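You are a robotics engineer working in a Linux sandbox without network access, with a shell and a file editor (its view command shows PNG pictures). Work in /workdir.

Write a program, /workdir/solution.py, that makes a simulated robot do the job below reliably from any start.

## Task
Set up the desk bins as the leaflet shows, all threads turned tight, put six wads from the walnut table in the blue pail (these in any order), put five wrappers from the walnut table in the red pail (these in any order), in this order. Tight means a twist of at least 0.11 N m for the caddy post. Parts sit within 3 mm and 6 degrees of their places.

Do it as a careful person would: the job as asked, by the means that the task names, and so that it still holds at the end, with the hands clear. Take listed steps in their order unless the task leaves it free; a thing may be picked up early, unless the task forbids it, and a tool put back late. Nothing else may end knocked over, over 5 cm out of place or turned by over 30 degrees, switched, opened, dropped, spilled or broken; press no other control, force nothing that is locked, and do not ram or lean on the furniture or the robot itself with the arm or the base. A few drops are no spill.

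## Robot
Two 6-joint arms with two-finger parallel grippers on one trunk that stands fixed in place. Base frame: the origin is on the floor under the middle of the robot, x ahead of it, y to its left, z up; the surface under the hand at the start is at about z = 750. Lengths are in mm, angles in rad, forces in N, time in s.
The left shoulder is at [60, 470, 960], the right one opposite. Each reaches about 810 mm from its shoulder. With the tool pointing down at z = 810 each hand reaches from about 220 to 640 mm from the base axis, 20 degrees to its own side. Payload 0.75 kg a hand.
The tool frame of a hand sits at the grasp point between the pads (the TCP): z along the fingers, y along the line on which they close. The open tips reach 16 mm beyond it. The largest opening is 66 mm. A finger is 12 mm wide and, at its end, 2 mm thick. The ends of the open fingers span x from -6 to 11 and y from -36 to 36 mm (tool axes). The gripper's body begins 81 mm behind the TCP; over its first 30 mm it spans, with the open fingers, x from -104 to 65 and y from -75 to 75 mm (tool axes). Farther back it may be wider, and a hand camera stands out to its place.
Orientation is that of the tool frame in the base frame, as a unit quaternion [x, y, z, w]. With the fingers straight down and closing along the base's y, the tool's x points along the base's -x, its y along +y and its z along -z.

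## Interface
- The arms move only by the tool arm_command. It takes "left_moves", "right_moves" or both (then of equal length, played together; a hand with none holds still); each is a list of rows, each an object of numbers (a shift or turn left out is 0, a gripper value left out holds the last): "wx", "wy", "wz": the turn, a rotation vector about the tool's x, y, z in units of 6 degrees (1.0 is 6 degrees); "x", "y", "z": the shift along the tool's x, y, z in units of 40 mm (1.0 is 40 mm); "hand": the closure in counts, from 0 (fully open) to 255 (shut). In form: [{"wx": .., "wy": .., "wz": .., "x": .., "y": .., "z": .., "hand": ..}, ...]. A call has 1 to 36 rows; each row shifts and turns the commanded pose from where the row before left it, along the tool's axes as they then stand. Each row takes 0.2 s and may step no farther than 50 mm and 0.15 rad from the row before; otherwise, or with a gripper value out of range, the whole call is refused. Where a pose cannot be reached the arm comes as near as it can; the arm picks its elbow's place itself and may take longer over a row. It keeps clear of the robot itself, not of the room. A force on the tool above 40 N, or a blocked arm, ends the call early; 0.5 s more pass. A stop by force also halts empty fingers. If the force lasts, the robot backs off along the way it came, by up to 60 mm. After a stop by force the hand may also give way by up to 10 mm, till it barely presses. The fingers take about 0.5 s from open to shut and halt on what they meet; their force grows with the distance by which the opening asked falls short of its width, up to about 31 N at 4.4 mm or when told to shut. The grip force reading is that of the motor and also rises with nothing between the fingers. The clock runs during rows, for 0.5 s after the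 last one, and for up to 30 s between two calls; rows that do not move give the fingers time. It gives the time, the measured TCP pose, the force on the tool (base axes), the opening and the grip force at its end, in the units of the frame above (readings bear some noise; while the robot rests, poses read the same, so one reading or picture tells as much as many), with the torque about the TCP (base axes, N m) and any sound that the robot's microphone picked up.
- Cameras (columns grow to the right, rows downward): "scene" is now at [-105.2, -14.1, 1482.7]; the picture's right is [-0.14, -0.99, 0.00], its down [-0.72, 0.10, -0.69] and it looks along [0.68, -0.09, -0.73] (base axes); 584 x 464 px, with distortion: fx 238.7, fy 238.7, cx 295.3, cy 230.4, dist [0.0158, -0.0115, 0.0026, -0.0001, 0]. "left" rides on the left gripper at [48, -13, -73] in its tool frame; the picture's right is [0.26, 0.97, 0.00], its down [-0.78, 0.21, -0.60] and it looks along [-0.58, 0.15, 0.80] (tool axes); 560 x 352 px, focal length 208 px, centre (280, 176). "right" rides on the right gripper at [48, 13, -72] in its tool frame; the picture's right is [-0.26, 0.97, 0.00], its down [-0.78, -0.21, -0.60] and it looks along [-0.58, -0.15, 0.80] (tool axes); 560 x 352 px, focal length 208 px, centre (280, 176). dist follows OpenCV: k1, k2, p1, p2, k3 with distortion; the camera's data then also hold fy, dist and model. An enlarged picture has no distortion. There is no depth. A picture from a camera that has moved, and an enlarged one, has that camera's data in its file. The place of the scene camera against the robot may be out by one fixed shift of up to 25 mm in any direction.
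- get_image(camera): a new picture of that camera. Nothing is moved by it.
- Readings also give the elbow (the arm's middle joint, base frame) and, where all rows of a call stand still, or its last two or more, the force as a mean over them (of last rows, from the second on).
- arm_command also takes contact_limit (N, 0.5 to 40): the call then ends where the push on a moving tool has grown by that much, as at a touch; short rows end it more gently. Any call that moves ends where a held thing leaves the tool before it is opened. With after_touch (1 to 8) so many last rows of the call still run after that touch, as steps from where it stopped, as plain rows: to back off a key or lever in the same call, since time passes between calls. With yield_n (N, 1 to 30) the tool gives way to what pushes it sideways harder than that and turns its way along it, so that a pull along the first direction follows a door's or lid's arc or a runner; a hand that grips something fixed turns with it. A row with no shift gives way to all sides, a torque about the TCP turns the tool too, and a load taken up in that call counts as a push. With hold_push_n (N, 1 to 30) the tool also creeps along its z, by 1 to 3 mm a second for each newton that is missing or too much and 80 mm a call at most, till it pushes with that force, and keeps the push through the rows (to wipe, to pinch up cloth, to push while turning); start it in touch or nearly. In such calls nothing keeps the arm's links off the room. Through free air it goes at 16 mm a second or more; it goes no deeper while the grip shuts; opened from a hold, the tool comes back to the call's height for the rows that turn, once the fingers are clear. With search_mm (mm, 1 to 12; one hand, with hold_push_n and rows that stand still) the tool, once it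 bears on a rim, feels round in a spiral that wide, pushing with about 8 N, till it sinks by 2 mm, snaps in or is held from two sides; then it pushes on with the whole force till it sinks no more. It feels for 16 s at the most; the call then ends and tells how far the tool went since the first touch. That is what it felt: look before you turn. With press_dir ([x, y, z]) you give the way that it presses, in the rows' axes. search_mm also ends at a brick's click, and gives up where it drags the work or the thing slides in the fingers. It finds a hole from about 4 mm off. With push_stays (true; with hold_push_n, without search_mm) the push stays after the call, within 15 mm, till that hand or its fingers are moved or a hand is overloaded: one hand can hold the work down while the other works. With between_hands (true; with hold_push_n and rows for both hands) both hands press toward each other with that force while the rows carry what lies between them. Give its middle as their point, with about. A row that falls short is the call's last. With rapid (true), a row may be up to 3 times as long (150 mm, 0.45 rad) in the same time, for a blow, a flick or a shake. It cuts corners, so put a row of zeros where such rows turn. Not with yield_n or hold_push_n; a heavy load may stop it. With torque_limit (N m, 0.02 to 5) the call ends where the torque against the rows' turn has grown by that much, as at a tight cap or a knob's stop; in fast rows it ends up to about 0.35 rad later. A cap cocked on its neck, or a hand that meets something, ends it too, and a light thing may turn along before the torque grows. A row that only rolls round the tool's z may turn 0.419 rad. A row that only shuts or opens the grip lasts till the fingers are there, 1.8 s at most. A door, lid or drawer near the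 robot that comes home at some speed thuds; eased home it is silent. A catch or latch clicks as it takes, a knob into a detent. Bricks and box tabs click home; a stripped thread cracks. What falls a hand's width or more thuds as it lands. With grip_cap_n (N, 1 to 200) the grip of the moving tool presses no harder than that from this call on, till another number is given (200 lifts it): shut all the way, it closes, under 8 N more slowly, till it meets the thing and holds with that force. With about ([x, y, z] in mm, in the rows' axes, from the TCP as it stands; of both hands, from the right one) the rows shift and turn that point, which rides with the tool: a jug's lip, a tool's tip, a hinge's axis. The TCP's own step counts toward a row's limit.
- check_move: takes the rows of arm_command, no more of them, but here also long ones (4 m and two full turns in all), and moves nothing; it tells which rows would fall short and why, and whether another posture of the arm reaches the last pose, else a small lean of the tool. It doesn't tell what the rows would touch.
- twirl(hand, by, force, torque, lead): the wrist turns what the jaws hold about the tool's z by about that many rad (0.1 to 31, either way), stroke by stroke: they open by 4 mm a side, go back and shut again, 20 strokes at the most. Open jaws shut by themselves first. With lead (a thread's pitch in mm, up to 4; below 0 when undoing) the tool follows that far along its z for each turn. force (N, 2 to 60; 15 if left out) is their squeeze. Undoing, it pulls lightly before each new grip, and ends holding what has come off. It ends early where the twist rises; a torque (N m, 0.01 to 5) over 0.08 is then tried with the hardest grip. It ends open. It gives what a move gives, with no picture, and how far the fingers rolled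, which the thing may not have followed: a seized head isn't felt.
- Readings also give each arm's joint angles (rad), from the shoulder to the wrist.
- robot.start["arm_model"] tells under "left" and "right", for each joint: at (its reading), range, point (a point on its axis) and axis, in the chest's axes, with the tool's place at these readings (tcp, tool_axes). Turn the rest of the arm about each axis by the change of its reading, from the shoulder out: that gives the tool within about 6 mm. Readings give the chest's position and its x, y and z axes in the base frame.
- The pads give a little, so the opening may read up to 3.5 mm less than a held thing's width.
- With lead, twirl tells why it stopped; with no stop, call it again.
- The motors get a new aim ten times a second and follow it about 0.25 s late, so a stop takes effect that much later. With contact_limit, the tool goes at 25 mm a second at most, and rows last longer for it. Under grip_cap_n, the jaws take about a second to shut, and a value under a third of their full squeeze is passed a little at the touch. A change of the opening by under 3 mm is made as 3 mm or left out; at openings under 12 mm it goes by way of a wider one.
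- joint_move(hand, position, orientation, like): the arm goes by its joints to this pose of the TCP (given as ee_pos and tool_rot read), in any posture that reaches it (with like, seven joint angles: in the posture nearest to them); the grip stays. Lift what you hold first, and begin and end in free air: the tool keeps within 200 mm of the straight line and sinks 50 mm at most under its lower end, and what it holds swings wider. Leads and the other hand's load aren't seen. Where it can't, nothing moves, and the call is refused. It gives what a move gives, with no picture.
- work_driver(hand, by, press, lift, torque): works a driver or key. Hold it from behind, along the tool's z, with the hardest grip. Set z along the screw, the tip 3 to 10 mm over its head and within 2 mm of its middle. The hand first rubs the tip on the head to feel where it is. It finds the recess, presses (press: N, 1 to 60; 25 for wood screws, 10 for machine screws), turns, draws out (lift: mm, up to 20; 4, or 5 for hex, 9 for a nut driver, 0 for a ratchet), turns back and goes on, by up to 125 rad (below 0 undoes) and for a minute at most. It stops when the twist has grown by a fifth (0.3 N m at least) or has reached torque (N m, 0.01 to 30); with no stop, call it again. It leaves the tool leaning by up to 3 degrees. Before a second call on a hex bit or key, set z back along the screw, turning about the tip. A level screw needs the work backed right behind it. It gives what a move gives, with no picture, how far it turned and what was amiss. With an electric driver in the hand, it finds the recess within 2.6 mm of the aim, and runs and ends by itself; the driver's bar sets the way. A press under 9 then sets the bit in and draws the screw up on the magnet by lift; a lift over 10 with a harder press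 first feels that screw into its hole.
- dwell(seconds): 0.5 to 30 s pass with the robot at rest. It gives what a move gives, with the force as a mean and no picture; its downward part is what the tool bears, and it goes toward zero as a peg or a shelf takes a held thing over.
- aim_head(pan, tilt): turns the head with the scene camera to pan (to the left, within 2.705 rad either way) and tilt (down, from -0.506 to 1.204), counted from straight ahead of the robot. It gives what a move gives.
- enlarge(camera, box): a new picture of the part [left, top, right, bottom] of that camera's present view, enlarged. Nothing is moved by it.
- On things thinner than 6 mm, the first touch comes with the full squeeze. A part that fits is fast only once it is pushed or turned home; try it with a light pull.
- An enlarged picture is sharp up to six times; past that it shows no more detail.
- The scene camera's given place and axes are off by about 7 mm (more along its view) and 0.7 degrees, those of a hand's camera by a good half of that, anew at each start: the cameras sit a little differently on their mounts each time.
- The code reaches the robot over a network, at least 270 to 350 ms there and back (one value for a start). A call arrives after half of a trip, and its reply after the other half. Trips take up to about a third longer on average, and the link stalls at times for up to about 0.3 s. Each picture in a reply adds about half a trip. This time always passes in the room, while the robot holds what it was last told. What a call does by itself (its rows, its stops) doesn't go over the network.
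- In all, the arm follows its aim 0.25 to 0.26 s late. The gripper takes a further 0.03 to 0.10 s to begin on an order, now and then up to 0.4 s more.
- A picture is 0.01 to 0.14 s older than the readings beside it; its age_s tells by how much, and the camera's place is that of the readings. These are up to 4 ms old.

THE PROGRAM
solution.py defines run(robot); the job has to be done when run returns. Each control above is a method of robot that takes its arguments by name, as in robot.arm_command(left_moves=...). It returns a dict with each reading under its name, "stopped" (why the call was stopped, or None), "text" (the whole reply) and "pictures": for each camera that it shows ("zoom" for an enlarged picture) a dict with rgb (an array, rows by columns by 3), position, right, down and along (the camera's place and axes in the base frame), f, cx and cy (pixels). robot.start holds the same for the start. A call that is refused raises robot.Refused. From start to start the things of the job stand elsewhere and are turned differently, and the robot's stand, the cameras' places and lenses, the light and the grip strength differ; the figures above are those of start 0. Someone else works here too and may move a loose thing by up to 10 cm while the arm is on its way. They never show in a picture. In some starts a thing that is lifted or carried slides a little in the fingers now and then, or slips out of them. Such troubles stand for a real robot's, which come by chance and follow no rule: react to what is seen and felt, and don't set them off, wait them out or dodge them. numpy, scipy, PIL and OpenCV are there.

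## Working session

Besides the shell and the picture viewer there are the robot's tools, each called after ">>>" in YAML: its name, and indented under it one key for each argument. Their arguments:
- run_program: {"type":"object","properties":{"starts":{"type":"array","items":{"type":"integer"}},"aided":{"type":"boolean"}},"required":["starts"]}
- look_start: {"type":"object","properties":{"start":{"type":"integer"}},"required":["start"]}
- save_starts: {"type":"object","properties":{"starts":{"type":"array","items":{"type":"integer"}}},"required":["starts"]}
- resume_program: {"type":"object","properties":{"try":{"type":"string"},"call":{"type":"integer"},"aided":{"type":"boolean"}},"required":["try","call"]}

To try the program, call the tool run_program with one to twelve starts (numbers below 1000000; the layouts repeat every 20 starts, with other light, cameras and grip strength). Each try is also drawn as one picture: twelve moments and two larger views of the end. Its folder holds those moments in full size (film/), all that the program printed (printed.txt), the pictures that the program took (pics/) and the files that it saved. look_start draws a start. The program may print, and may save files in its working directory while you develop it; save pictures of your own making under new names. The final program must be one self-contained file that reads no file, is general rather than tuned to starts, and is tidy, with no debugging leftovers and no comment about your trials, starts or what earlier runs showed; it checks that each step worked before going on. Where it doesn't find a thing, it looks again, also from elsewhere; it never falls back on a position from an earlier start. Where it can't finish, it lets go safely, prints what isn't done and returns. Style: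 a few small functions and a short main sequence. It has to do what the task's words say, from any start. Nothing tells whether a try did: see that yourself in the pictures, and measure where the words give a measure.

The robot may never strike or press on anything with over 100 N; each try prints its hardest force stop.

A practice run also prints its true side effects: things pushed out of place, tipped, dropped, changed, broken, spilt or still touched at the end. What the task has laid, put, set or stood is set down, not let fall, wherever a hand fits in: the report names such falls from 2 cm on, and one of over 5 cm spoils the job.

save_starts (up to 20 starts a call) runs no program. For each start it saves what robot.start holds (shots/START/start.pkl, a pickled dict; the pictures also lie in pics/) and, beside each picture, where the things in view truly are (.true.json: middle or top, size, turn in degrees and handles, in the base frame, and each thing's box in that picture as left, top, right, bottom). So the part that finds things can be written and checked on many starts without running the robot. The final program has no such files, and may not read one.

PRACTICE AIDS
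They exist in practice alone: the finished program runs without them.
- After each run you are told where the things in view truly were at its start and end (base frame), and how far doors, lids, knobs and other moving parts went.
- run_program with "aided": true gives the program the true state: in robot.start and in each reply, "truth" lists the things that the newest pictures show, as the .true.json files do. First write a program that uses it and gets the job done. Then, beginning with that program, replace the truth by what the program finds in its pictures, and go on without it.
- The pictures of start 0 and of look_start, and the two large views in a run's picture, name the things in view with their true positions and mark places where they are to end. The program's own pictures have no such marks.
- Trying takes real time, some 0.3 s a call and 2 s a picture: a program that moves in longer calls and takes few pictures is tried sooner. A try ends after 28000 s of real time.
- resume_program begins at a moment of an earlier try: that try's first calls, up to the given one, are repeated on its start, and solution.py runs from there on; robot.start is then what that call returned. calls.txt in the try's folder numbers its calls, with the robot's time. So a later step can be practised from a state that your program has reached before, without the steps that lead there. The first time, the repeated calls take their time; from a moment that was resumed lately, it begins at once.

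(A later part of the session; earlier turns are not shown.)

```bash
cd /workdir && cat src/60_routes.py src/70_handling.py
```

```text
# ---------------------------------------------------------------- keeping clear

PLATFORM_X, PLATFORM_TOP = 210.0, 835.0


def box_points(*spans):
    points = block(*(np.linspace(a, b, 2 + int((b - a) / 25)) for a, b in spans))
    return points[((points == points.min(0)) | (points == points.max(0))).any(1)]


HAND_POINTS = np.vstack([box_points(*box) for box in HAND_BOXES])


class Room:
    """The table, the robot's platform, the leaflet and the things on the table."""

    def __init__(self, poses, leaflet):
        tubes = [(*apply(pose, [x, y, 0])[:2], middle, half, pose[2, 3] + bottom, pose[2, 3] + top)
                 for part, pose in poses.items() for x, y, middle, half, bottom, top in part.tubes]
        for a, b in zip(leaflet, np.roll(leaflet, 1, 0)):
            tubes += [(x + 12, y, 0, 15, TABLE, TABLE + 330) for x, y in np.linspace(a, b, 2 + int(np.linalg.norm(b - a) / 18))[1:]]
        self.tubes = np.array(tubes, np.float32)

    def gaps(self, points, enough=40, table=TABLE):
        """The distance of each point from the nearest thing, as far as it is below enough."""
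        x, y, z = np.moveaxis(points.astype(np.float32), -1, 0)
        platform = np.maximum(0.9 * (x - PLATFORM_X) + 0.4 * (z - TABLE), z - PLATFORM_TOP)
        gaps = np.minimum(np.minimum(z - table, platform), enough)
        least, most = points.min((0, 1), initial=1e4), points.max((0, 1), initial=-1e4)
        for middle_x, middle_y, middle, half, bottom, top in self.tubes:
            span = middle + half + enough
            if not (least[0] - span < middle_x < most[0] + span and least[1] - span < middle_y < most[1] + span):
                continue
            near = (abs(x - middle_x) < span) & (abs(y - middle_y) < span) & (z < top + enough)
            beside = abs(np.hypot(x[near] - middle_x, y[near] - middle_y) - middle) - half
            above = np.maximum(z[near] - top, bottom - z[near])
            gap = np.hypot(np.maximum(beside, 0), np.maximum(above, 0)) + np.minimum(np.maximum(beside, above), 0)
            gaps[near] = np.minimum(gaps[near], gap)
        return gaps

    def clearance(self, arm, angles, opening, load=None, enough=40):
        """For each row of joint angles, how near the hand, the forearm and the load's points come to anything."""
        frames = arm.true_frames(np.reshape(angles, (-1, 6)))
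        tip = np.vstack([finger_points(opening, 1), finger_points(opening, -1), np.empty((0, 3)) if load is None else load])
        forearm = apply(frames[2], block((0,), (0,), np.linspace(120, FOREARM, 5)))
        return np.min([self.gaps(apply(frames[-1], tip), enough, TABLE - 10).min(1),
                       self.gaps(apply(frames[-1], HAND_POINTS), enough + 4).min(1) - 4,
                       self.gaps(forearm, enough + 50).min(1) - 50], 0)


def load_points(arm):
    if arm.load is None:
        return None
    corners = arm.load.corners
    return apply(arm.load_pose, corners[::1 + len(corners) // 80])


def way_out(arm, pose, height, outreach):
    """Joint angles that lead from a pose straight up to this height, and then in to this distance from the shoulder."""
    top, outward = slide(z=max(height - pose[2, 3], 0)) @ pose, (pose - arm.shoulder)[:2, 3]
    inner = slide(*outward * min(outreach / np.linalg.norm(outward) - 1, 0)) @ top
    return np.vstack([arm.line(pose, top), arm.line(top, inner)])


def route(room, arm, goal, margin):
    """The lowest way up, over and down to the goal's joint angles that keeps clear, else the clearest."""
    start, end = arm.pose, arm.true_frames(goal)[-1]
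    at_ends = room.clearance(arm, [arm.angles, goal], arm.opening, load_points(arm), margin)
    options = []
    for height, outreach in itertools.product(min(start[2, 3], end[2, 3]) + np.arange(0, 360, 20), (np.inf, 560)):
        up, down = way_out(arm, start, height, outreach), way_out(arm, end, height, outreach)[::-1]
        over = np.linspace(up[-1], down[0], 2 + int(abs(down[0] - up[-1]).max() / 0.05))
        path = np.vstack([up, over, down])
        needed = np.repeat([0.7 * at_ends[0] - 1, margin - 1, 0.7 * at_ends[1] - 1], [len(up), len(over), len(down)])
        gaps = room.clearance(arm, path, arm.opening, load_points(arm), margin)
        if leeway(path).min() > -0.15:
            if (gaps >= needed).all():
                return path
            options.append(((gaps - np.minimum(needed, 8)).min(), path))
    spare, path = max(options, key=lambda option: option[0], default=(-99, None))
    if spare < -4:
        raise Trouble(f'the {arm.side} arm has no clear way')
    return path


def travel(bench, arm, goal, margin=22):
    """Takes the hand, and what it holds, to these joint angles."""
    if abs(goal - arm.angles).max() > 0.02:
        stopped = arm.follow(route(bench.room(), arm, goal, margin), 30 if arm.load else 42)
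        if stopped:
            raise Trouble(f'the {arm.side} arm was stopped: {stopped}')


def park(bench, but=None):
    """Takes the empty hands out of the scene camera's sight."""
    for arm in bench.arms:
        if arm is not but and not arm.load and abs(arm.home - arm.angles).max() > 0.05:
            travel(bench, arm, arm.home)
            arm.rest_at(arm.home)


# ---------------------------------------------------------------- calibrating the arms

def viewpoints(bench, arm, count, margin):
    """Joint angles that show the caddy to the hand's camera, as unlike each other and the earlier ones as may be."""
    bearing, slant, roll, away = np.random.default_rng(len(arm.sightings)).uniform(
        (-np.pi, 0, -np.pi, 190), (np.pi, 58 * DEG, np.pi, 380), (2500, 4)).T
    tools = (bench.poses[CADDY] @ spin(Z, bearing) @ spin(Y, slant) @ slide(z=away) @ DOWN @ spin(Z, roll)
             @ spin(Y, 20 * DEG) @ slide(*-arm.mount[:3, 3]))
    angles = arm.angles_for(tools)
    good = (leeway(angles) > 0.1) & (abs(angles[:, 3]) < 1.3) & (tools[:, 2, 2] < -0.5) & (tools[:, 1, 3] * arm.sign > -200)
    angles = angles[good][:300]
    angles = angles[bench.room().clearance(arm, angles, 66, enough=margin + 1) > margin]
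    chosen = [sighting[0] for sighting in arm.sightings] or [arm.home]
    for _ in range(min(count, len(angles))):
        unlike = np.linalg.norm((angles[:, None] - chosen) * [1.5, 1.5, 1.5, 1.2, 1.2, 0.5], axis=2).min(1)
        chosen.append(angles[unlike.argmax()])
    return sorted(chosen[max(len(arm.sightings), 1):], key=lambda angles: angles[5])


def sight_caddy(bench, arm):
    """Finds the caddy in the hand's camera, and refits the arm's errors so that it lies where the scene camera saw it."""
    caddy, rough = bench.poses[CADDY], len(arm.sightings) < 3
    view = arm.look(apply(caddy, block((-150, 150), (-74, 74), (0, 30)) * (1.35 if rough else 1.05)))
    guess = search(view, CADDY, [caddy @ spin(Z, turn * DEG) for turn in (-6, 0, 6)], 70)[1] if rough else caddy
    pose, share = fit([(view, CADDY)], guess, FREE, (14, 8, 4, 2, 1.2, 1.2) if rough else (6, 4, 2, 1.2, 1.2))
    if share > 0.6:
        arm.sightings.append((arm.angles, inverse(view.pose) @ pose, caddy))
        arm.calibrate()


def calibrate(bench, arm, count, margin):
    goal = len(arm.sightings) + count - 1
    for _ in range(3):
        for angles in viewpoints(bench, arm, goal + 1 - len(arm.sightings), margin):
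            travel(bench, arm, angles, margin - 10)
            sight_caddy(bench, arm)
        if len(arm.sightings) >= goal:
            return park(bench)
    raise Trouble(f"the {arm.side} hand's camera does not find the caddy")


def get_ready(bench):
    for arm in bench.arms:
        start = arm.pose
        arm.follow(np.vstack([arm.line(start, slide(z=max(1040 - start[2, 3], 0)) @ start), arm.home]))
        arm.rest_at(arm.home)
    bench.aim_head()
    seen = bench.find_caddy(bench.overview(), FREE)
    bench.place_caddy(seen)
    bench.wide.pose = bench.poses[CADDY] @ inverse(seen) @ bench.wide.pose
    bench.survey()
    for arm in bench.arms:
        arm.find_fingers()
        calibrate(bench, arm, 5, 60)


# ---------------------------------------------------------------- taking and setting down

STAND_OFF = 65.0
LEANS = np.arange(-60, 61, 10) * DEG
ALL_ROUND = np.arange(0, 360, 15) * DEG


@dataclass(eq=False)
class Grips:
    """Poses of the tool in a part's frame, the opening to come with, the widths that mean a hold, and each pose's cost.

    With sweep, the fingertips shut gently and stay on the table, to catch a thing that is widest at its foot.
    """
    poses: np.ndarray
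    opening: float
    widths: tuple
    costs: np.ndarray = 0.0
    sweep: bool = False

    def __post_init__(self):
        self.costs = self.costs + 1.5 * np.arccos(np.clip(-self.poses[:, 2, 2], -1, 1)) ** 2

    def upright(self):
        return Grips(self.poses[self.poses[:, 2, 2] < -0.99], self.opening, self.widths)


def from_above(places, leans=LEANS):
    """Tool poses at these places that close along their y, either way round, and lean about it."""
    return (np.reshape(places, (-1, 1, 1, 4, 4)) @ DOWN @ spin(Z, np.array([[0], [np.pi]])) @ spin(Y, leans)).reshape(-1, 4, 4)


def all_round(radius, z, slope=0.0):
    return spin(Z, ALL_ROUND) @ slide(0, radius, z) @ spin(X, -slope)


def resting(poses, opening, height):
    """The tool poses, raised till the lower fingertip is at this height."""
    tips = apply(poses, block((-3.5, 8), (-opening / 2 - 2, opening / 2 + 2), (16,)))
    return slide(z=height - tips[..., 2].min(1)) @ poses


def litter_grips(turns):
    turn, offset = block(turns, (-5, 0, 5)).T
    poses = resting(from_above(slide(offset) @ spin(Z, turn)), 66, 2.5)
    return Grips(poses, 66, (12, 58), np.repeat(0.8 * turn ** 2 + abs(offset) / 30, 2 * len(LEANS)), sweep=True)


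def sign_grips(side):
    """By an upper corner, with the hand leaning far out to that side and its camera low."""
    poses = from_above(slide(21 * side, 0, 33), np.array([-62, -56, -50, 50, 56, 62]) * DEG)
    return Grips(poses[(poses[:, 0, 2] * side < 0) & (poses[:, 2, 0] < 0)], 20, (1.5, 7))


GRIPS = {'pail': Grips(from_above(all_round(56.2, 113, 4.4 * DEG), LEANS[1:-1]), 30, (0.3, 9)),
         'ring': Grips(resting(from_above(all_round(57.6, 0)), 0, 2), 34, (5, 16)),
         'knob': Grips(from_above(all_round(0, 24)[:12], LEANS[1:-1]), 62, (33, 43)),
         'post': Grips(from_above(all_round(0, 92)[:12], LEANS[2:-2]), 46, (17, 25)),
         'sign': sign_grips(1),
         'wad': litter_grips(np.arange(-90, 76, 15) * DEG),
         'wrapper': litter_grips(np.arange(-30, 31, 10) * DEG)}


def grips_of(part):
    return BY_ONE_WALL if part is CADDY else GRIPS[part.name.split()[-1]]


def merits(bench, arm, part, place, grips, wanted):
    """How well each wanted grip serves with the part at this place; minus infinity where it does not."""
    merit = np.full(len(grips.poses), -np.inf)
    rows = np.flatnonzero(wanted)
    angles = arm.angles_for(place @ grips.poses[rows, None] @ slide(z=[0, -25, -STAND_OFF]))
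    free = leeway(angles).min(1) * (np.ptp(angles, axis=1).max(1) < 1)
    rows, angles, free = rows[free > 0.02], angles[free > 0.02], free[free > 0.02]
    gaps = bench.room({part: place}).clearance(arm, angles, grips.opening, enough=12).reshape(-1, 3).min(1)
    merit[rows] = np.where(gaps > 3, gaps / 12 + 2 * np.minimum(free, 0.3), -np.inf)
    return merit


def choose(bench, part, grips, arms, places=None, start=None):
    """The best arm, grip and place for taking the part from where it is, or from start, to one of the places; or None."""
    options = []
    for arm in arms:
        merit = merits(bench, arm, part, bench.poses[part] if start is None else start, grips, np.ones(len(grips.poses)))
        merit += bench.chance.normal(0, 0.15 * min(bench.failures, 3), len(merit)) - grips.costs
        best = np.isfinite(merit) & (merit >= np.sort(merit)[-min(len(merit), 400 // len([0] if places is None else places) + 20)])
        for place in [None] if places is None else places:
            total = merit if place is None else merit + merits(bench, arm, part, place, grips, best)
            options.append((total.max(), arm, grips.poses[total.argmax()], place))
    merit, *choice = max(options, key=lambda option: option[0])
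    return choice if np.isfinite(merit) else None


def choose_along(bench, part, grips, track):
    """The best arm and grip for leading the part along a track of poses; or None."""
    options = []
    for arm in bench.arms:
        jumps = abs(np.diff(arm.angles_for(track[:, None] @ grips.poses), axis=0)).max((0, 2))
        merit = np.where(jumps < 0.6, bench.chance.normal(0, 0.15 * min(bench.failures, 3), len(jumps)) - grips.costs, -np.inf)
        for place in track:
            merit += 2 * merits(bench, arm, part, place, grips, np.isfinite(merit)) / len(track)
        options.append((merit.max(), arm, grips.poses[merit.argmax()]))
    merit, *choice = max(options, key=lambda option: option[0])
    return choice if np.isfinite(merit) else None


def examine(bench, arm, part):
    """Measures a part with the hand's camera; tells whether it was where it had been thought to be."""
    guess = bench.poses[part]
    if part.name in ('wad', 'wrapper'):
        view = arm.look(apply(guess, circle(70, 10)))
        kit = {other: pose for other, pose in bench.poses.items() if other in LOOSE or other in (CADDY, RACK)}
        found = TableMap(view, guess[0, 3] + np.array([-75, 75]), guess[1, 3] + np.array([-75, 75]), kit).litter()
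        pose = min((pose for name, pose in found if name == part.name), key=lambda pose: distance(pose, guess), default=None)
        if pose is not None:
            pose = on_table(*pose[:2, 3], yaw_of(guess) + (part.name == 'wrapper') * wrap(2 * (yaw_of(pose) - yaw_of(guess))) / 2)
    else:
        view, shape = arm.look(apply(guess, part.corners * [1.2, 1.2, 1])), bench.shape(part)
        pose, share = fit([(view, shape)], guess, ON_TABLE)
        if share < 0.6:
            pose, share = fit([(view, shape)], search(view, shape, [guess], 35)[1], ON_TABLE)
        pose = pose if share > 0.5 else None
    if pose is None:
        raise Trouble(f'the {part.name} is no longer where it was')
    bench.poses[part] = pose
    return distance(pose, guess) < 15 and abs(wrap(yaw_of(pose) - yaw_of(guess))) < 20 * DEG


def close_in(bench, arm, part, grips, grip):
    """Brings the open fingers round the part and shuts them; gives False if it has moved and must be thought over."""
    park(bench, but=arm)
    arm.grip(66)
    travel(bench, arm, arm.angles_for(bench.poses[part] @ grip @ slide(z=-STAND_OFF)))
    if not examine(bench, arm, part):
        return False
    tool = bench.poses[part] @ grip
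    arm.grip(grips.opening)
    arm.go(tool @ slide(z=-28))
    arm.settle(tool @ slide(z=-28), 1.5)
    arm.go(tool, 8, contact_limit=10)
    if np.linalg.norm(change_between(arm.pose, tool)[:3]) > 7:
        arm.go(tool @ slide(z=-STAND_OFF))
        raise Trouble(f'the fingers met something on their way to the {part.name}')
    arm.load, arm.load_pose = part, inverse(arm.pose) @ bench.poses.pop(part)
    if grips.sweep:
        arm.press(10, [{}] * 6 + [{'hand': 255}] + [{}] * 8, grip_cap_n=9)
    else:
        arm.grip(0, grip_cap_n=200)
    if not grips.widths[0] < arm.opening < grips.widths[1]:
        release(bench, arm, grips.opening)
        raise Trouble(f'the fingers missed the {part.name}')
    return True


def take(bench, arm, part, grips, grip):
    if not close_in(bench, arm, part, grips, grip):
        return False
    start, width = arm.pose, arm.opening
    if arm.go(slide(z=15) @ start, 6) or arm.opening < max(grips.widths[0], width - 4):
        arm.go(start, 6, contact_limit=8)
        release(bench, arm, grips.opening)
        raise Trouble(f'the {part.name} did not come up')
    if part.sunk:
        arm.go(slide(z=part.sunk + 15) @ start, 10)
    return True


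def between(start, end, count=12):
    return np.array([nudged(start, share * change_between(start, end)) for share in np.linspace(0, 1, count)])


def lead_to(bench, part, grips, goal):
    """Slides the part to the goal without lifting it; gives False if no grip serves all the way."""
    choice = choose_along(bench, part, grips, between(bench.poses[part], goal))
    if choice and close_in(bench, choice[0], part, grips, choice[1]):
        arm = choice[0]
        arm.follow(arm.angles_for(between(arm.pose @ arm.load_pose, goal) @ inverse(arm.load_pose)), 12)
        release(bench, arm, grips.opening)
        bench.poses[part] = goal
    return bool(choice)


def release(bench, arm, opening):
    """Lets go of the load where it is and backs out."""
    arm.relax()
    bench.poses[arm.load], arm.load = arm.pose @ arm.load_pose, None
    arm.grip(opening)
    arm.go(arm.pose @ slide(z=-45))


def locate_load(bench, arm):
    """Measures how the part lies in the hand, with the hand's camera and the scene camera together."""
    part, guess = replace(arm.load, sunk=0), arm.pose @ arm.load_pose
    corners = apply(guess, part.corners * 1.15)
    sights = [(arm.look(corners), part), (arm.hide(bench.look(corners), whole_hand=True), part)]
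    spread = np.r_[4, 4, 4, 0.1, 0.1, 0.1]
    pose, share = fit(sights, guess, spread, (6, 4, 2, 1.2))
    if share < 0.55:
        pose, share = fit(sights, pose, 2 * spread, (16, 10, 6, 4, 2, 1.2))
    if share < 0.4:
        raise Trouble(f'the {part.name} is not seen in the hand')
    arm.load_pose = inverse(arm.pose) @ pose


def holding(arm, place, above=0.0):
    """The tool's pose that has the load so far above a place."""
    return slide(z=above) @ place @ inverse(arm.load_pose)


def set_down(bench, arm, place):
    opening = grips_of(arm.load).opening
    travel(bench, arm, arm.angles_for(holding(arm, place, 22)))
    if arm.load in LOOSE:
        locate_load(bench, arm)
        arm.go(holding(arm, place, 12))
    arm.go(holding(arm, place, -1.5 if arm.load in LOOSE else 4), 8, contact_limit=8)
    release(bench, arm, opening)


def free_spots(bench, part, near, keep_out=None):
    """Bare places on the table for the part, the nearest to a point first."""
    spots = bench.map.bare_spots(min(part.radius + 12, 70))
    points = np.insert(spots, 2, TABLE + 10, axis=1)[:, None]
    spots = spots[bench.room({part: None}).gaps(points, 120, 0)[:, 0] > part.radius + 22]
    spots = spots[(spots[:, 0] > PLATFORM_X + part.radius + 25) & (spots[:, 0] < 700)]
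    if keep_out is not None:
        spots = spots[depth_in(keep_out, spots) < -part.radius]
    return spots[np.argsort(np.linalg.norm(spots - near, axis=1))]


def shift_to(bench, part, spots, suits):
    """Moves the part to the first of the spots where it can be put so that it suits; gives False if there is none."""
    start, grips, refused = bench.poses[part], grips_of(part), []
    arms = [arm for arm in bench.arms if choose(bench, part, grips, [arm])]
    for spot in spots if arms else ():
        if len(refused) < 25 and all(np.linalg.norm(spot - other) > 35 for other in refused):
            places = [place for place in on_table(*spot, yaw_of(start) + ALL_ROUND[::3]) if suits(place)]
            choice = choose(bench, part, grips, arms, places) if places else None
            if choice:
                arm, grip, place = choice
                if take(bench, arm, part, grips, grip):
                    set_down(bench, arm, place)
                return True
            refused.append(spot)
    return False


def in_easy_reach(arm, spots, farthest=540):
    away = np.linalg.norm(spots - arm.shoulder[:2, 3], axis=1)
    return (away > 270) & (away < farthest)


def pick_for(bench, part, grips, arm, places=None):
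    """Takes the part with a grip that serves for one of the places, setting it down on the way if need be; gives the place."""
    for _ in range(4):
        choice = choose(bench, part, grips, [arm], places)
        if choice:
            if take(bench, arm, part, grips, choice[1]):
                return choice[2]
            continue
        for farthest in (540, 600, 660, 700):
            spots = free_spots(bench, part, bench.poses[part][:2, 3])
            if shift_to(bench, part, spots[in_easy_reach(arm, spots, farthest)], lambda place: choose(bench, part, grips, [arm], places, place)):
                break
        else:
            raise Trouble(f'there is no way to take the {part.name}')
    raise Trouble(f'the {part.name} could not be taken')
```

```bash
cd /workdir && cat src/75_caddy.py src/80_steps.py src/90_main.py dev/tail.py dev/x3.py dev/x1.py dev/build.py
```

```text
# ---------------------------------------------------------------- bringing the caddy within reach of both arms

WORKPLACE = on_table(338, 0, -90 * DEG)
TURNING_X = 400.0
BY_BOTH_WELLS = Grips(from_above(slide(0, WELL_Y, 28) @ spin(Z, np.pi / 2), LEANS[2:-2]), 66, (50, 60))
BY_ONE_WALL = Grips(resting(from_above(slide([[-WELL_X], [WELL_X]], WELL_Y) @ all_round(54.5, 0)), 0, PLATE + 5), 26, (2.5, 10))
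BY_ONE_WALL.costs += np.linalg.norm(BY_ONE_WALL.poses[:, :2, 3], axis=1) / 40
FOOTPRINT = box_points((-150, 150), (-74, 74), (10, 25))


def turn_to_go(pose):
    return wrap(yaw_of(WORKPLACE) - yaw_of(pose))


def caddy_lane(pose):
    """The outline of the ground that the caddy will cross, and that the hands need beside it."""
    areas = [apply(pose, FOOTPRINT * [1.1, 1, 1]), apply(WORKPLACE, FOOTPRINT * [1.25, 1.2, 1])]
    if abs(turn_to_go(pose)) > 35 * DEG:
        areas.append(circle(180, 0, TURNING_X))
    return cv2.convexHull(np.vstack(areas)[:, :2].astype(np.float32))[:, 0]


def clear_lane(bench):
    """Moves the small things out of the caddy's way, each to the side of the arm that will need it."""
    lane = caddy_lane(bench.poses[CADDY])
    behind = bench.poses[CADDY][0, 3] + 40
    for _ in range(20):
        in_way = [part for part, pose in bench.poses.items() if part is not CADDY and part is not RACK and not part.sunk
                  and depth_in(lane, pose[None, :2, 3])[0] > -min(part.radius, 30) and pose[0, 3] < behind]
        if not in_way:
            return
        if not any(move_aside(bench, part, lane, wanted) for wanted in (True, False) for part in in_way):
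            raise Trouble(f"the {in_way[0].name} is in the caddy's way")


def move_aside(bench, part, lane, to_its_side):
    arm = bench.arm_for(part)
    spots = free_spots(bench, part, np.array([330, 330 * arm.sign]) if to_its_side else bench.poses[part][:2, 3], lane)
    return shift_to(bench, part, spots[in_easy_reach(arm, spots)] if to_its_side else spots, lambda place: True)


def next_stages(pose):
    """Where the caddy might go next and by which grips, the best first."""
    x, y, yaw, turn = pose[0, 3], pose[1, 3], yaw_of(pose), turn_to_go(pose)
    if abs(turn) < 35 * DEG:
        yield WORKPLACE, BY_BOTH_WELLS
    else:
        for share in (1, 0.5):
            if x < TURNING_X + 40:
                yield on_table(TURNING_X, 0, yaw + share * np.clip(turn, -100 * DEG, 100 * DEG)), BY_BOTH_WELLS
        yield on_table(TURNING_X, 0, yaw), BY_BOTH_WELLS
    for grips, step, share in itertools.product((BY_BOTH_WELLS, BY_ONE_WALL), (130, 70), (1, 0.4)):
        if x > TURNING_X + 20:
            yield on_table(max(x - step, TURNING_X), y * share, yaw), grips
    yield on_table(x + 15, y + np.sign(y) * 40, yaw), BY_ONE_WALL


def drag_once(bench):
    others = bench.room({CADDY: None, **dict.fromkeys(bench.mounted)})
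    for goal, grips in next_stages(bench.poses[CADDY]):
        gaps = others.gaps(apply(between(bench.poses[CADDY], goal), FOOTPRINT), table=0).min(1)
        if gaps.min() > min(gaps[0] - 2, 8) and lead_to(bench, CADDY, grips, goal):
            return
    raise Trouble('there is no way to draw the caddy nearer')


def fetch_caddy(bench):
    for _ in range(8):
        pose = bench.poses[CADDY]
        if abs(pose[0, 3] - WORKPLACE[0, 3]) < 9 and abs(pose[1, 3]) < 15 and abs(turn_to_go(pose)) < 5 * DEG:
            return
        clear_lane(bench)
        drag_once(bench)
        park(bench)
        bench.survey()
    raise Trouble('the caddy does not come to its place')


# ---------------------------------------------------------------- the leaflet's steps

SEARCH = [(0, 0), (2, 0), (-2, 0), (0, 2), (0, -2), (2.5, 2.5), (-2.5, -2.5), (2.5, -2.5), (-2.5, 2.5)]
STROKE = 2.85
PAIL_IN_WELL = GRIPS['pail'].upright()
TIGHT = 0.21  # N m as it is read, with the wrist's friction in it


def seat(bench, part):
    return bench.poses[CADDY] @ SEATS[part]


def any_way_round(place):
    return place @ spin(Z, ALL_ROUND[::2])


def height_above(arm, place):
    return (arm.pose @ arm.load_pose - place)[2, 3]


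def line_up(bench, arm, place, above):
    """Holds the load square, so far above its place on the caddy; gives that place as it is now seen."""
    aside = 0.15 * (place - seat(bench, POST))[:2, 3]
    travel(bench, arm, arm.angles_for(holding(arm, slide(*aside) @ place, above + 6)))
    locate_load(bench, arm)
    caddy, shape = bench.poses[CADDY], bench.shape(CADDY)
    views = arm.look(apply(caddy, shape.corners)), arm.hide(bench.look(apply(caddy, shape.corners)), whole_hand=True)
    for view in views:
        view.hidden |= cv2.dilate(view.silhouette(arm.load, arm.pose @ arm.load_pose), disc(7))
    seen, share = fit([(view, shape) for view in views], caddy, ON_TABLE)
    if share < 0.45:
        raise Trouble('the caddy is no longer where it was')
    bench.place_caddy(seen)
    place = seen @ inverse(caddy) @ place
    arm.go(holding(arm, place, above))
    arm.settle(holding(arm, place, above))
    return place


def push_down(arm, place, above, force):
    """Lowers the load to so far above its place and then bears on it; gives how high it has stayed."""
    arm.go(holding(arm, place, above), 4)
    arm.follow([arm.angles_for(holding(arm, place, above))], 5, push=force)
    return height_above(arm, place)


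def put_in(bench, arm, place, mouth, force=3):
    """Brings the load past the mouth of its seat, which is so far above its place; it tries round about if it bears on the rim."""
    place = line_up(bench, arm, place, mouth + 10)
    for shift in SEARCH:
        aim = slide(*shift) @ place
        arm.go(holding(arm, aim, mouth + 4), 6)
        if push_down(arm, aim, mouth - 8, force) < mouth - 4.5:
            return aim
        arm.go(holding(arm, aim, mouth + 6), 6)
    raise Trouble(f'the {arm.load.name} does not go into its place')


def let_go(bench, arm):
    part = arm.load
    release(bench, arm, grips_of(part).opening)
    bench.mounted.add(part)
    bench.place_caddy(bench.poses[CADDY])


def screw_tight(arm):
    """Turns the load clockwise, stroke by stroke, till the twist holds; gives how far it has turned."""
    turned, twists = 0.0, []
    for _ in range(40):
        if arm.angles[5] > STROKE - 0.15:
            arm.grip(36)
            arm.roll(-STROKE, 0.4)
            arm.grip(0)
        before = arm.angles[5]
        if 0 < len(twists) < 5 or np.mean(twists[-3:] or 0) > 0.1:
            arm.roll(before + 0.13, 0.07)
            twists.append(arm.twist)
        else:
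            twists = [0.0] if arm.roll(STROKE, 0.3, torque_limit=0.06) else []
        turned += arm.angles[5] - before
        if len(twists) > 3 and np.mean(twists[-3:]) > TIGHT:
            return turned
    raise Trouble('the post does not come tight')


def nearer_arm(bench, part):
    """The arm that is nearer to the part's seat, or to the part itself where that hardly differs."""
    return min(bench.arms, key=lambda arm: distance(arm.shoulder, seat(bench, part)) + 0.15 * distance(arm.shoulder, bench.poses[part]))


def mount_post(bench):
    arm = bench.right
    pick_for(bench, POST, GRIPS['post'].upright(), arm, any_way_round(seat(bench, POST)))
    places = seat(bench, POST) @ spin(Z, np.arange(0, 360, 5) * DEG)
    put_in(bench, arm, places[abs(arm.angles_for(holding(arm, places))[:, 5] + STROKE - 0.2).argmin()], 14)
    screw_tight(arm)
    let_go(bench, arm)


def mount_knob(bench):
    arm = nearer_arm(bench, KNOB)
    place = put_in(bench, arm, pick_for(bench, KNOB, GRIPS['knob'], arm, any_way_round(seat(bench, KNOB))), 11, 6)
    if push_down(arm, place, 0, 30) > 3:
        raise Trouble('the knob does not go home')
    let_go(bench, arm)


def sight_owl(bench, pail):
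    """Measures a pail's pose with its yaw; an owl that does not show is taken to be on the far side."""
    view = bench.look(apply(bench.poses[pail], pail.corners))
    pose, share = fit([(view, bench.shape(pail))], bench.poses[pail], ON_TABLE)
    if share < 0.5:
        raise Trouble(f'the {pail.name} is no longer where it was')
    owl = find_owl(view, pose)
    bench.poses[pail] = pose @ spin(Z, np.pi / 2 - yaw_of(pose)) if owl is None else owl
    return owl is not None


def mount_pail(bench, pail):
    arm, grips = nearer_arm(bench, pail), GRIPS['pail']
    sight_owl(bench, pail)
    places = seat(bench, pail)[None]
    if not choose(bench, pail, grips, [arm], places):
        places = any_way_round(seat(bench, pail))
    push_down(arm, put_in(bench, arm, pick_for(bench, pail, grips, arm, places), WELL_TOP - PLATE), 1, 0)
    let_go(bench, arm)


def face_front(bench, pail):
    """Turns the pail in its well till its owl looks to the front."""
    for _ in range(8):
        park(bench)
        seen = sight_owl(bench, pail)
        turn = wrap(yaw_of(seat(bench, pail)) - yaw_of(bench.poses[pail])) if seen else 120 * DEG
        if abs(turn) < 2.5 * DEG:
            return
        for share in (1, 0.5):
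            if lead_to(bench, pail, PAIL_IN_WELL, bench.poses[pail] @ spin(Z, share * turn)):
                break
    raise Trouble(f"the {pail.name}'s owl does not come to the front")


def mount_ring(bench, ring):
    arm = nearer_arm(bench, ring)
    place = pick_for(bench, ring, GRIPS['ring'], arm, any_way_round(seat(bench, ring)))
    return arm, line_up(bench, arm, place, 22)


# ---------------------------------------------------------------- the job

def recover(bench):
    """Frees both hands, setting down what they still hold, and looks at the table anew."""
    for arm in bench.arms:
        if arm.load and arm.grip(0) < grips_of(arm.load).widths[0]:
            arm.load = None
        if arm.load is CADDY:
            release(bench, arm, arm.opening + 20)
        if arm.load:
            pose = arm.pose @ arm.load_pose
            spot = free_spots(bench, arm.load, pose[:2, 3])[0]
            set_down(bench, arm, on_table(*spot, yaw_of(pose)))
    park(bench)
    bench.survey()


def attempt(bench, step, *arguments):
    for tries_left in range(7, -1, -1):
        try:
            return step(bench, *arguments)
        except Trouble:
            bench.failures += 1
            recover(bench)
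            if not tries_left:
                raise




# ================================================================ development hooks
import pickle, base64, zlib, time, traceback, functools
np.set_printoptions(suppress=True, linewidth=200, precision=1)
NAMES={'bin caddy':CADDY,'blue pail':BLUE_PAIL,'red pail':RED_PAIL,'caddy post':POST,'carrying knob':KNOB,'yellow pail ring':YELLOW_RING,'green pail ring':GREEN_RING,'blue sign':BLUE_SIGN,'red sign':RED_SIGN,'rack':RACK}
LOGF=open('trace.txt','w')
class Spy:
    def __init__(s,robot,n=0): s.r=robot;s.start=robot.start;s.Refused=robot.Refused;s.n=n;s.last=robot.start;s.truth=None
    def __getattr__(s,name):
        f=getattr(s.r,name)
        def call(**k):
            s.n+=1
            r=f(**k);s.last=r
            if r.get('truth') and r.get('pictures'): s.truth=r['truth']
            if name not in('enlarge','get_image','check_move'):
                side=k.get('hand') or ('left' if 'left_moves' in k else 'right');rows=k.get(side+'_moves',[])
                o={a:b for a,b in k.items() if a not in('left_moves','right_moves','hand','position','orientation')}
                extra=[l for l in r['text'].split('\n') if not l.startswith(('stops so far','left joints','right joints','left_','right_','time_s','chest','head','truth'))]
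                log(f"   {name[:5]} {side[0]} n={len(rows)} {o or ''} p={np.array(r[side+'_ee_pos'])} F={np.array(r[side+'_contact_force'])} w={r[side+'_grip_width']} t={r['time_s']}",*[e[:260] for e in extra])
            return r
        return call
SPY=None
def log(*a): print(f'[{SPY.n}]',*a,file=LOGF,flush=True)
def say(*a): log('##',*a);print(f'[{SPY.n}]',*a)
def show(x):
    if isinstance(x,Part): return x.name
    if isinstance(x,Arm): return x.side
    if isinstance(x,np.ndarray) and x.shape==(4,4): return f"<{x[:3,3]} y{yaw_of(x)/DEG:.1f} t{min(tilt_of(x),np.pi-tilt_of(x))/DEG:.1f}>"
    if isinstance(x,np.ndarray): return str(x) if x.size<8 else f'a{x.shape}'
    if isinstance(x,(tuple,list)): return '('+','.join(show(y) for y in x[:4])+')'
    if isinstance(x,(float,np.floating)): return f'{x:.2f}'
    if isinstance(x,(int,str,bool,np.bool_)) or x is None: return str(x)
    return '.'
def traced(f,enter=False):
    @functools.wraps(f)
    def g(*a,**k):
        if enter: log('>',f.__name__,*[show(x) for x in a if not isinstance(x,Bench)])
        t=time.process_time()
        try: r=f(*a,**k)
        except Trouble as e:
            log('!',f.__name__,e);raise
        if not enter or r is not None: log('=',f.__name__,*[show(x) for x in a if not isinstance(x,Bench)],'->',show(r),f'{time.process_time()-t:.1f}s')
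        return r
    return g
_fit=fit
DUMP=[p.name for p in (*LOOSE,CADDY)]
def fit(sights,guess,*a,**k):
    pose,share=_fit(sights,guess,*a,**k)
    if isinstance(sights[0][1],Part):
        if sights[0][0].rgb.shape[1]<900:
            log('  fit',sights[0][1].name,show(pose),'d',change_between(guess,pose)/[1,1,1,DEG,DEG,DEG],f'share {share:.2f}')
            if DUMP and sights[0][1].name in DUMP: pickle.dump(([(v.pose,v.f,v.centre,cv2.imencode('.png',v.hidden)[1]) for v,_ in sights],guess,a,k),open(f'fit{SPY.n:04d}.pkl','wb'))
            for j,(v,part) in enumerate(sights):
                im=(255*(np.clip(v.rgb[:,:,::-1],0,255)/255.)**.7).astype(np.uint8);im[v.hidden>0]//=2
                for c,P,n in outline(v,part,pose):
                    for u in v.project(apply(pose,P)):
                        if np.all(abs(u)<3000): cv2.circle(im,tuple(int(round(q*16)) for q in u),9,(255,255,255),-1,cv2.LINE_AA,4)
                cv2.imwrite(f'fit{SPY.n:04d}_{j}.jpg',im)
    return pose,share
_settle=Arm.settle
def settle(self,pose,*a,**k):
    n=SPY.n;d0=change_between(pose,self.pose)/[1,1,1,DEG,DEG,DEG];r=_settle(self,pose,*a,**k)
    log('  settle',d0,'->',change_between(pose,self.pose)/[1,1,1,DEG,DEG,DEG],SPY.n-n);return r
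Arm.settle=settle
class Pk(pickle.Pickler):
    def persistent_id(s,o):
        if isinstance(o,Part): return next((('n',k) for k,v in NAMES.items() if v is o),('s',o.name,id(o)))
        if isinstance(o,Spy): return ('r',)
class Up(pickle.Unpickler):
    made={}
    def persistent_load(s,i):
        return NAMES[i[1]] if i[0]=='n' else SPY if i[0]=='r' else s.made.setdefault(i,scrap(i[1]))
def checkpoint(b,tag):
    v=lambda w:dict(f=w.f,cx=w.centre[0]+.5,cy=w.centre[1]+.5,shape=w.rgb.shape,pose=w.pose)
    d={k:x for k,x in vars(b).items() if k not in('left','right','arms','wide','map')}
    d['wide']=v(b.wide);d['arms']=[dict(vars(a),wide=v(a.wide)) for a in b.arms]
    with open(f'state{SPY.n}.pkl','wb') as f: Pk(f).dump(d)
    log('checkpoint',tag,SPY.n)
def restore(blob):
    import io
    d=Up(io.BytesIO(zlib.decompress(base64.b64decode(blob)))).load()
    v=lambda w:View(dict(w,rgb=np.zeros(w['shape'],np.uint8)),w['pose'])
    b=Bench.__new__(Bench);arms=[]
    for x in d.pop('arms'):
        a=Arm.__new__(Arm);vars(a).update(x);a.wide=v(a.wide);a.read(SPY.start);arms.append(a)
    vars(b).update(d);b.wide=v(b.wide);b.left,b.right=b.arms=tuple(arms);b.map=None
    if not any(a.load for a in arms) and all(abs(a.home-a.angles).max()<.06 for a in arms): b.survey()
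    return b
def begin(robot):
    global SPY
    SPY=Spy(robot,RESUME[0] if RESUME else 0)
    for n in TRACE:
        if n in globals(): globals()[n]=traced(globals()[n],True)
    return restore(RESUME[1]) if RESUME else Bench(SPY)
TRACE='lead_to sight_owl push_down put_in screw_tight calibrate close_in set_down release shift_to pick_for fetch_caddy clear_lane drag_once hand_over examine'.split()

def guarded(b,f,*a):
    try: return f(b,*a)
    except Exception as e:
        say('FAILED',f.__name__,repr(e) if isinstance(e,Trouble) else traceback.format_exc()[-900:]);checkpoint(b,'failed');raise SystemExit
def snd(): return SPY.last.get('heard') or [l for l in SPY.last['text'].split('\n') if 'heard' in l]
def run(robot):
  try:
    b=begin(robot);A=b.left
    x=b.leaflet[:,0].min();y=b.leaflet[:,1];say(b.leaflet)
    for ya,yb in ((y.min(),y.mean()),(y.mean(),y.max())): b.look(block((x,x+60),(ya,yb),(760,980)))
    G=GRIPS['ring'].upright();arm,grip,_=choose(b,YELLOW_RING,G,[A]);take(b,A,YELLOW_RING,G,grip);say(A.force,snd())
  except SystemExit: pass
def run(robot):
  try:
    b=begin(robot)
    guarded(b,get_ready);checkpoint(b,'ready')
    guarded(b,attempt,fetch_caddy);checkpoint(b,'fetched')
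    for a in b.arms: guarded(b,calibrate,a,5,40)
    checkpoint(b,'calibrated')
    A=b.right
    places=[p for p in any_way_round(seat(b,POST))]
    place=guarded(b,pick_for,POST,GRIPS['post'].upright(),A,np.array(places))
    turns=place@spin(Z,np.arange(0,360,5)*DEG)
    q=A.angles_for(holding(A,turns,25));place=turns[abs(q[:,5]+2.6).argmin()]
    guarded(b,line_up,A,place,STUD_TOP-16+10);b.place=place;checkpoint(b,'post above')
    say('q',A.angles,show(A.load_pose))
  except SystemExit: pass
#!/usr/bin/env python3
# build.py [experiment.py [runs/NNN_startS/stateK.pkl]]
import sys,glob,base64,zlib,re
s=''.join(open(f).read() for f in sorted(glob.glob('/workdir/src/*.py')))
if len(sys.argv)>1:
    r='None'
    if len(sys.argv)>2:
        r=repr((int(re.findall(r'state(\d+)',sys.argv[2])[0]),base64.b64encode(zlib.compress(open(sys.argv[2],'rb').read())).decode()))
    s+=open('/workdir/dev/tail.py').read()+f'RESUME={r}\n'+open(sys.argv[1]).read()
open('/workdir/solution.py','w').write(s.rstrip()+'\n');compile(s,'s','exec')
```

```bash
cd /workdir && ls runs | tail -8; ls runs/038_start3 runs/038_start3/pics | head -70; cat dev/pic.py dev/tr.sh dev/off.py
```

```text
033_start3
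034_start3
035_start3
036_start3
037_start3
038_start3
039_start3
040_start3
runs/038_start3:
calls.txt
film
film.png
fit0436.pkl
fit0436_0.jpg
fit0439.pkl
fit0439_0.jpg
fit0447.pkl
fit0447_0.jpg
fit0447_1.jpg
fit0449.pkl
fit0449_0.jpg
fit0449_1.jpg
pics
printed.txt
solution.py
state452.pkl
state470.pkl
trace.txt

runs/038_start3/pics:
489_zoom.json
489_zoom.png
490_zoom.json
490_zoom.png
491_zoom.json
491_zoom.png
492_zoom.json
492_zoom.png
493_zoom.json
493_zoom.png
496_zoom.json
496_zoom.png
503_zoom.json
503_zoom.png
504_zoom.json
504_zoom.png
505_zoom.json
505_zoom.png
506_zoom.json
506_zoom.png
521_zoom.json
521_zoom.png
522_zoom.json
522_zoom.png
528_zoom.json
528_zoom.png
#!/usr/bin/env python3
# pic.py RUN:CALL ... [cols]  -> /tmp/m.png of the enlarged pictures (or fit overlays with f prefix) of these calls
import sys,glob,cv2,numpy as np,os
ims=[];cols=3;W=int(os.environ.get('W',480))
for a in sys.argv[1:]:
    if ':' not in a: cols=int(a);continue
    run,cs=a.split(':')
    for c in cs.split(','):
        if c[0]=='f':
            L=[cv2.imread(f) for f in sorted(glob.glob(f'/workdir/runs/{run}/fit{int(c[1:]):04d}_*.jpg'))]
        else:
            calls=[int(l.split()[0]) for l in open(f'/workdir/runs/{run}/calls.txt') if 'enlarge' in l]
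            P=sorted(glob.glob(f'/workdir/runs/{run}/pics/*_zoom.png'),key=lambda f:int(os.path.basename(f).split('_')[0]))
            calls=calls[len(calls)-len(P):]
            L=[(255*(cv2.imread(P[calls.index(int(c))])/255.)**.75).astype(np.uint8)]
        for im in L:
            im=cv2.resize(im,(W,int(W*im.shape[0]/im.shape[1])),interpolation=cv2.INTER_AREA);cv2.putText(im,c,(4,16),0,.55,(0,255,0),2);ims.append(im)
h=max(i.shape[0] for i in ims);cols=min(cols,len(ims));M=np.zeros((-(-len(ims)//cols)*h,cols*W,3),np.uint8)
for k,i in enumerate(ims): M[k//cols*h:k//cols*h+i.shape[0],k%cols*W:k%cols*W+W]=i
if os.path.exists('/tmp/m.png'): os.remove('/tmp/m.png')
cv2.imwrite('/tmp/m.png',M)
#!/bin/bash
# tr.sh RUN FROM TO [brief]
awk -F'[][]' -v a=$2 -v b=$3 '$2>=a && $2<=b' /workdir/runs/$1/trace.txt | grep -v "> examine\|= close_in\|= shift_to\|> release\|\]    joint" | if [ -n "$4" ]; then grep -v "settle" | awk '!/arm_c/ || /stopped|out of|sound|click/'; else cat; fi | sed 's/ \+/ /g; s/; the commanded pose.*//' | cut -c1-${W:-210}
exec(open('/workdir/dev/mksight.py').read().split("if __name__")[0])
np.set_printoptions(precision=2)
def state(run,n): return Up(open(f'runs/{run}/state{n}.pkl','rb')).load()
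def refit_inputs(run,n,P=None):
    V,guess,a,k=pickle.load(open(f'runs/{run}/fit{n:04d}.pkl','rb'));P=P or pics(run);views=[]
    for pose,f,c,h in V:
        j=max((q for q in P if q<=n and abs(P[q]['f']-f)<1e-6 and abs(P[q]['cx']-.5-c[0])<1e-6));v=View(P[j],pose);v.hidden=cv2.imdecode(h,0);views.append(v)
    return views,guess,a,k
def bench_at(run,n):
    d=state(run,n);b=Bench.__new__(Bench);arms=[]
    for x in d.pop('arms'):
        a=Arm.__new__(Arm);vars(a).update(x);arms.append(a)
    vars(b).update(d);b.left,b.right=b.arms=tuple(arms);return b
```

```bash
cd /workdir && grep enlarge runs/038_start3/calls.txt | tail -14 | cut -c1-120; W=800 python3 dev/pic.py 038_start3:439,446,447,449 2
```

```text
431 812.1 s enlarge
432 812.7 s enlarge
433 813.1 s enlarge
434 813.6 s enlarge
435 814.1 s enlarge
436 814.6 s enlarge
439 820.7 s enlarge
446 836.7 s enlarge
447 837.2 s enlarge
448 837.7 s enlarge
449 838.2 s enlarge
463 859.2 s enlarge
464 859.7 s enlarge
470 868.6 s enlarge
```

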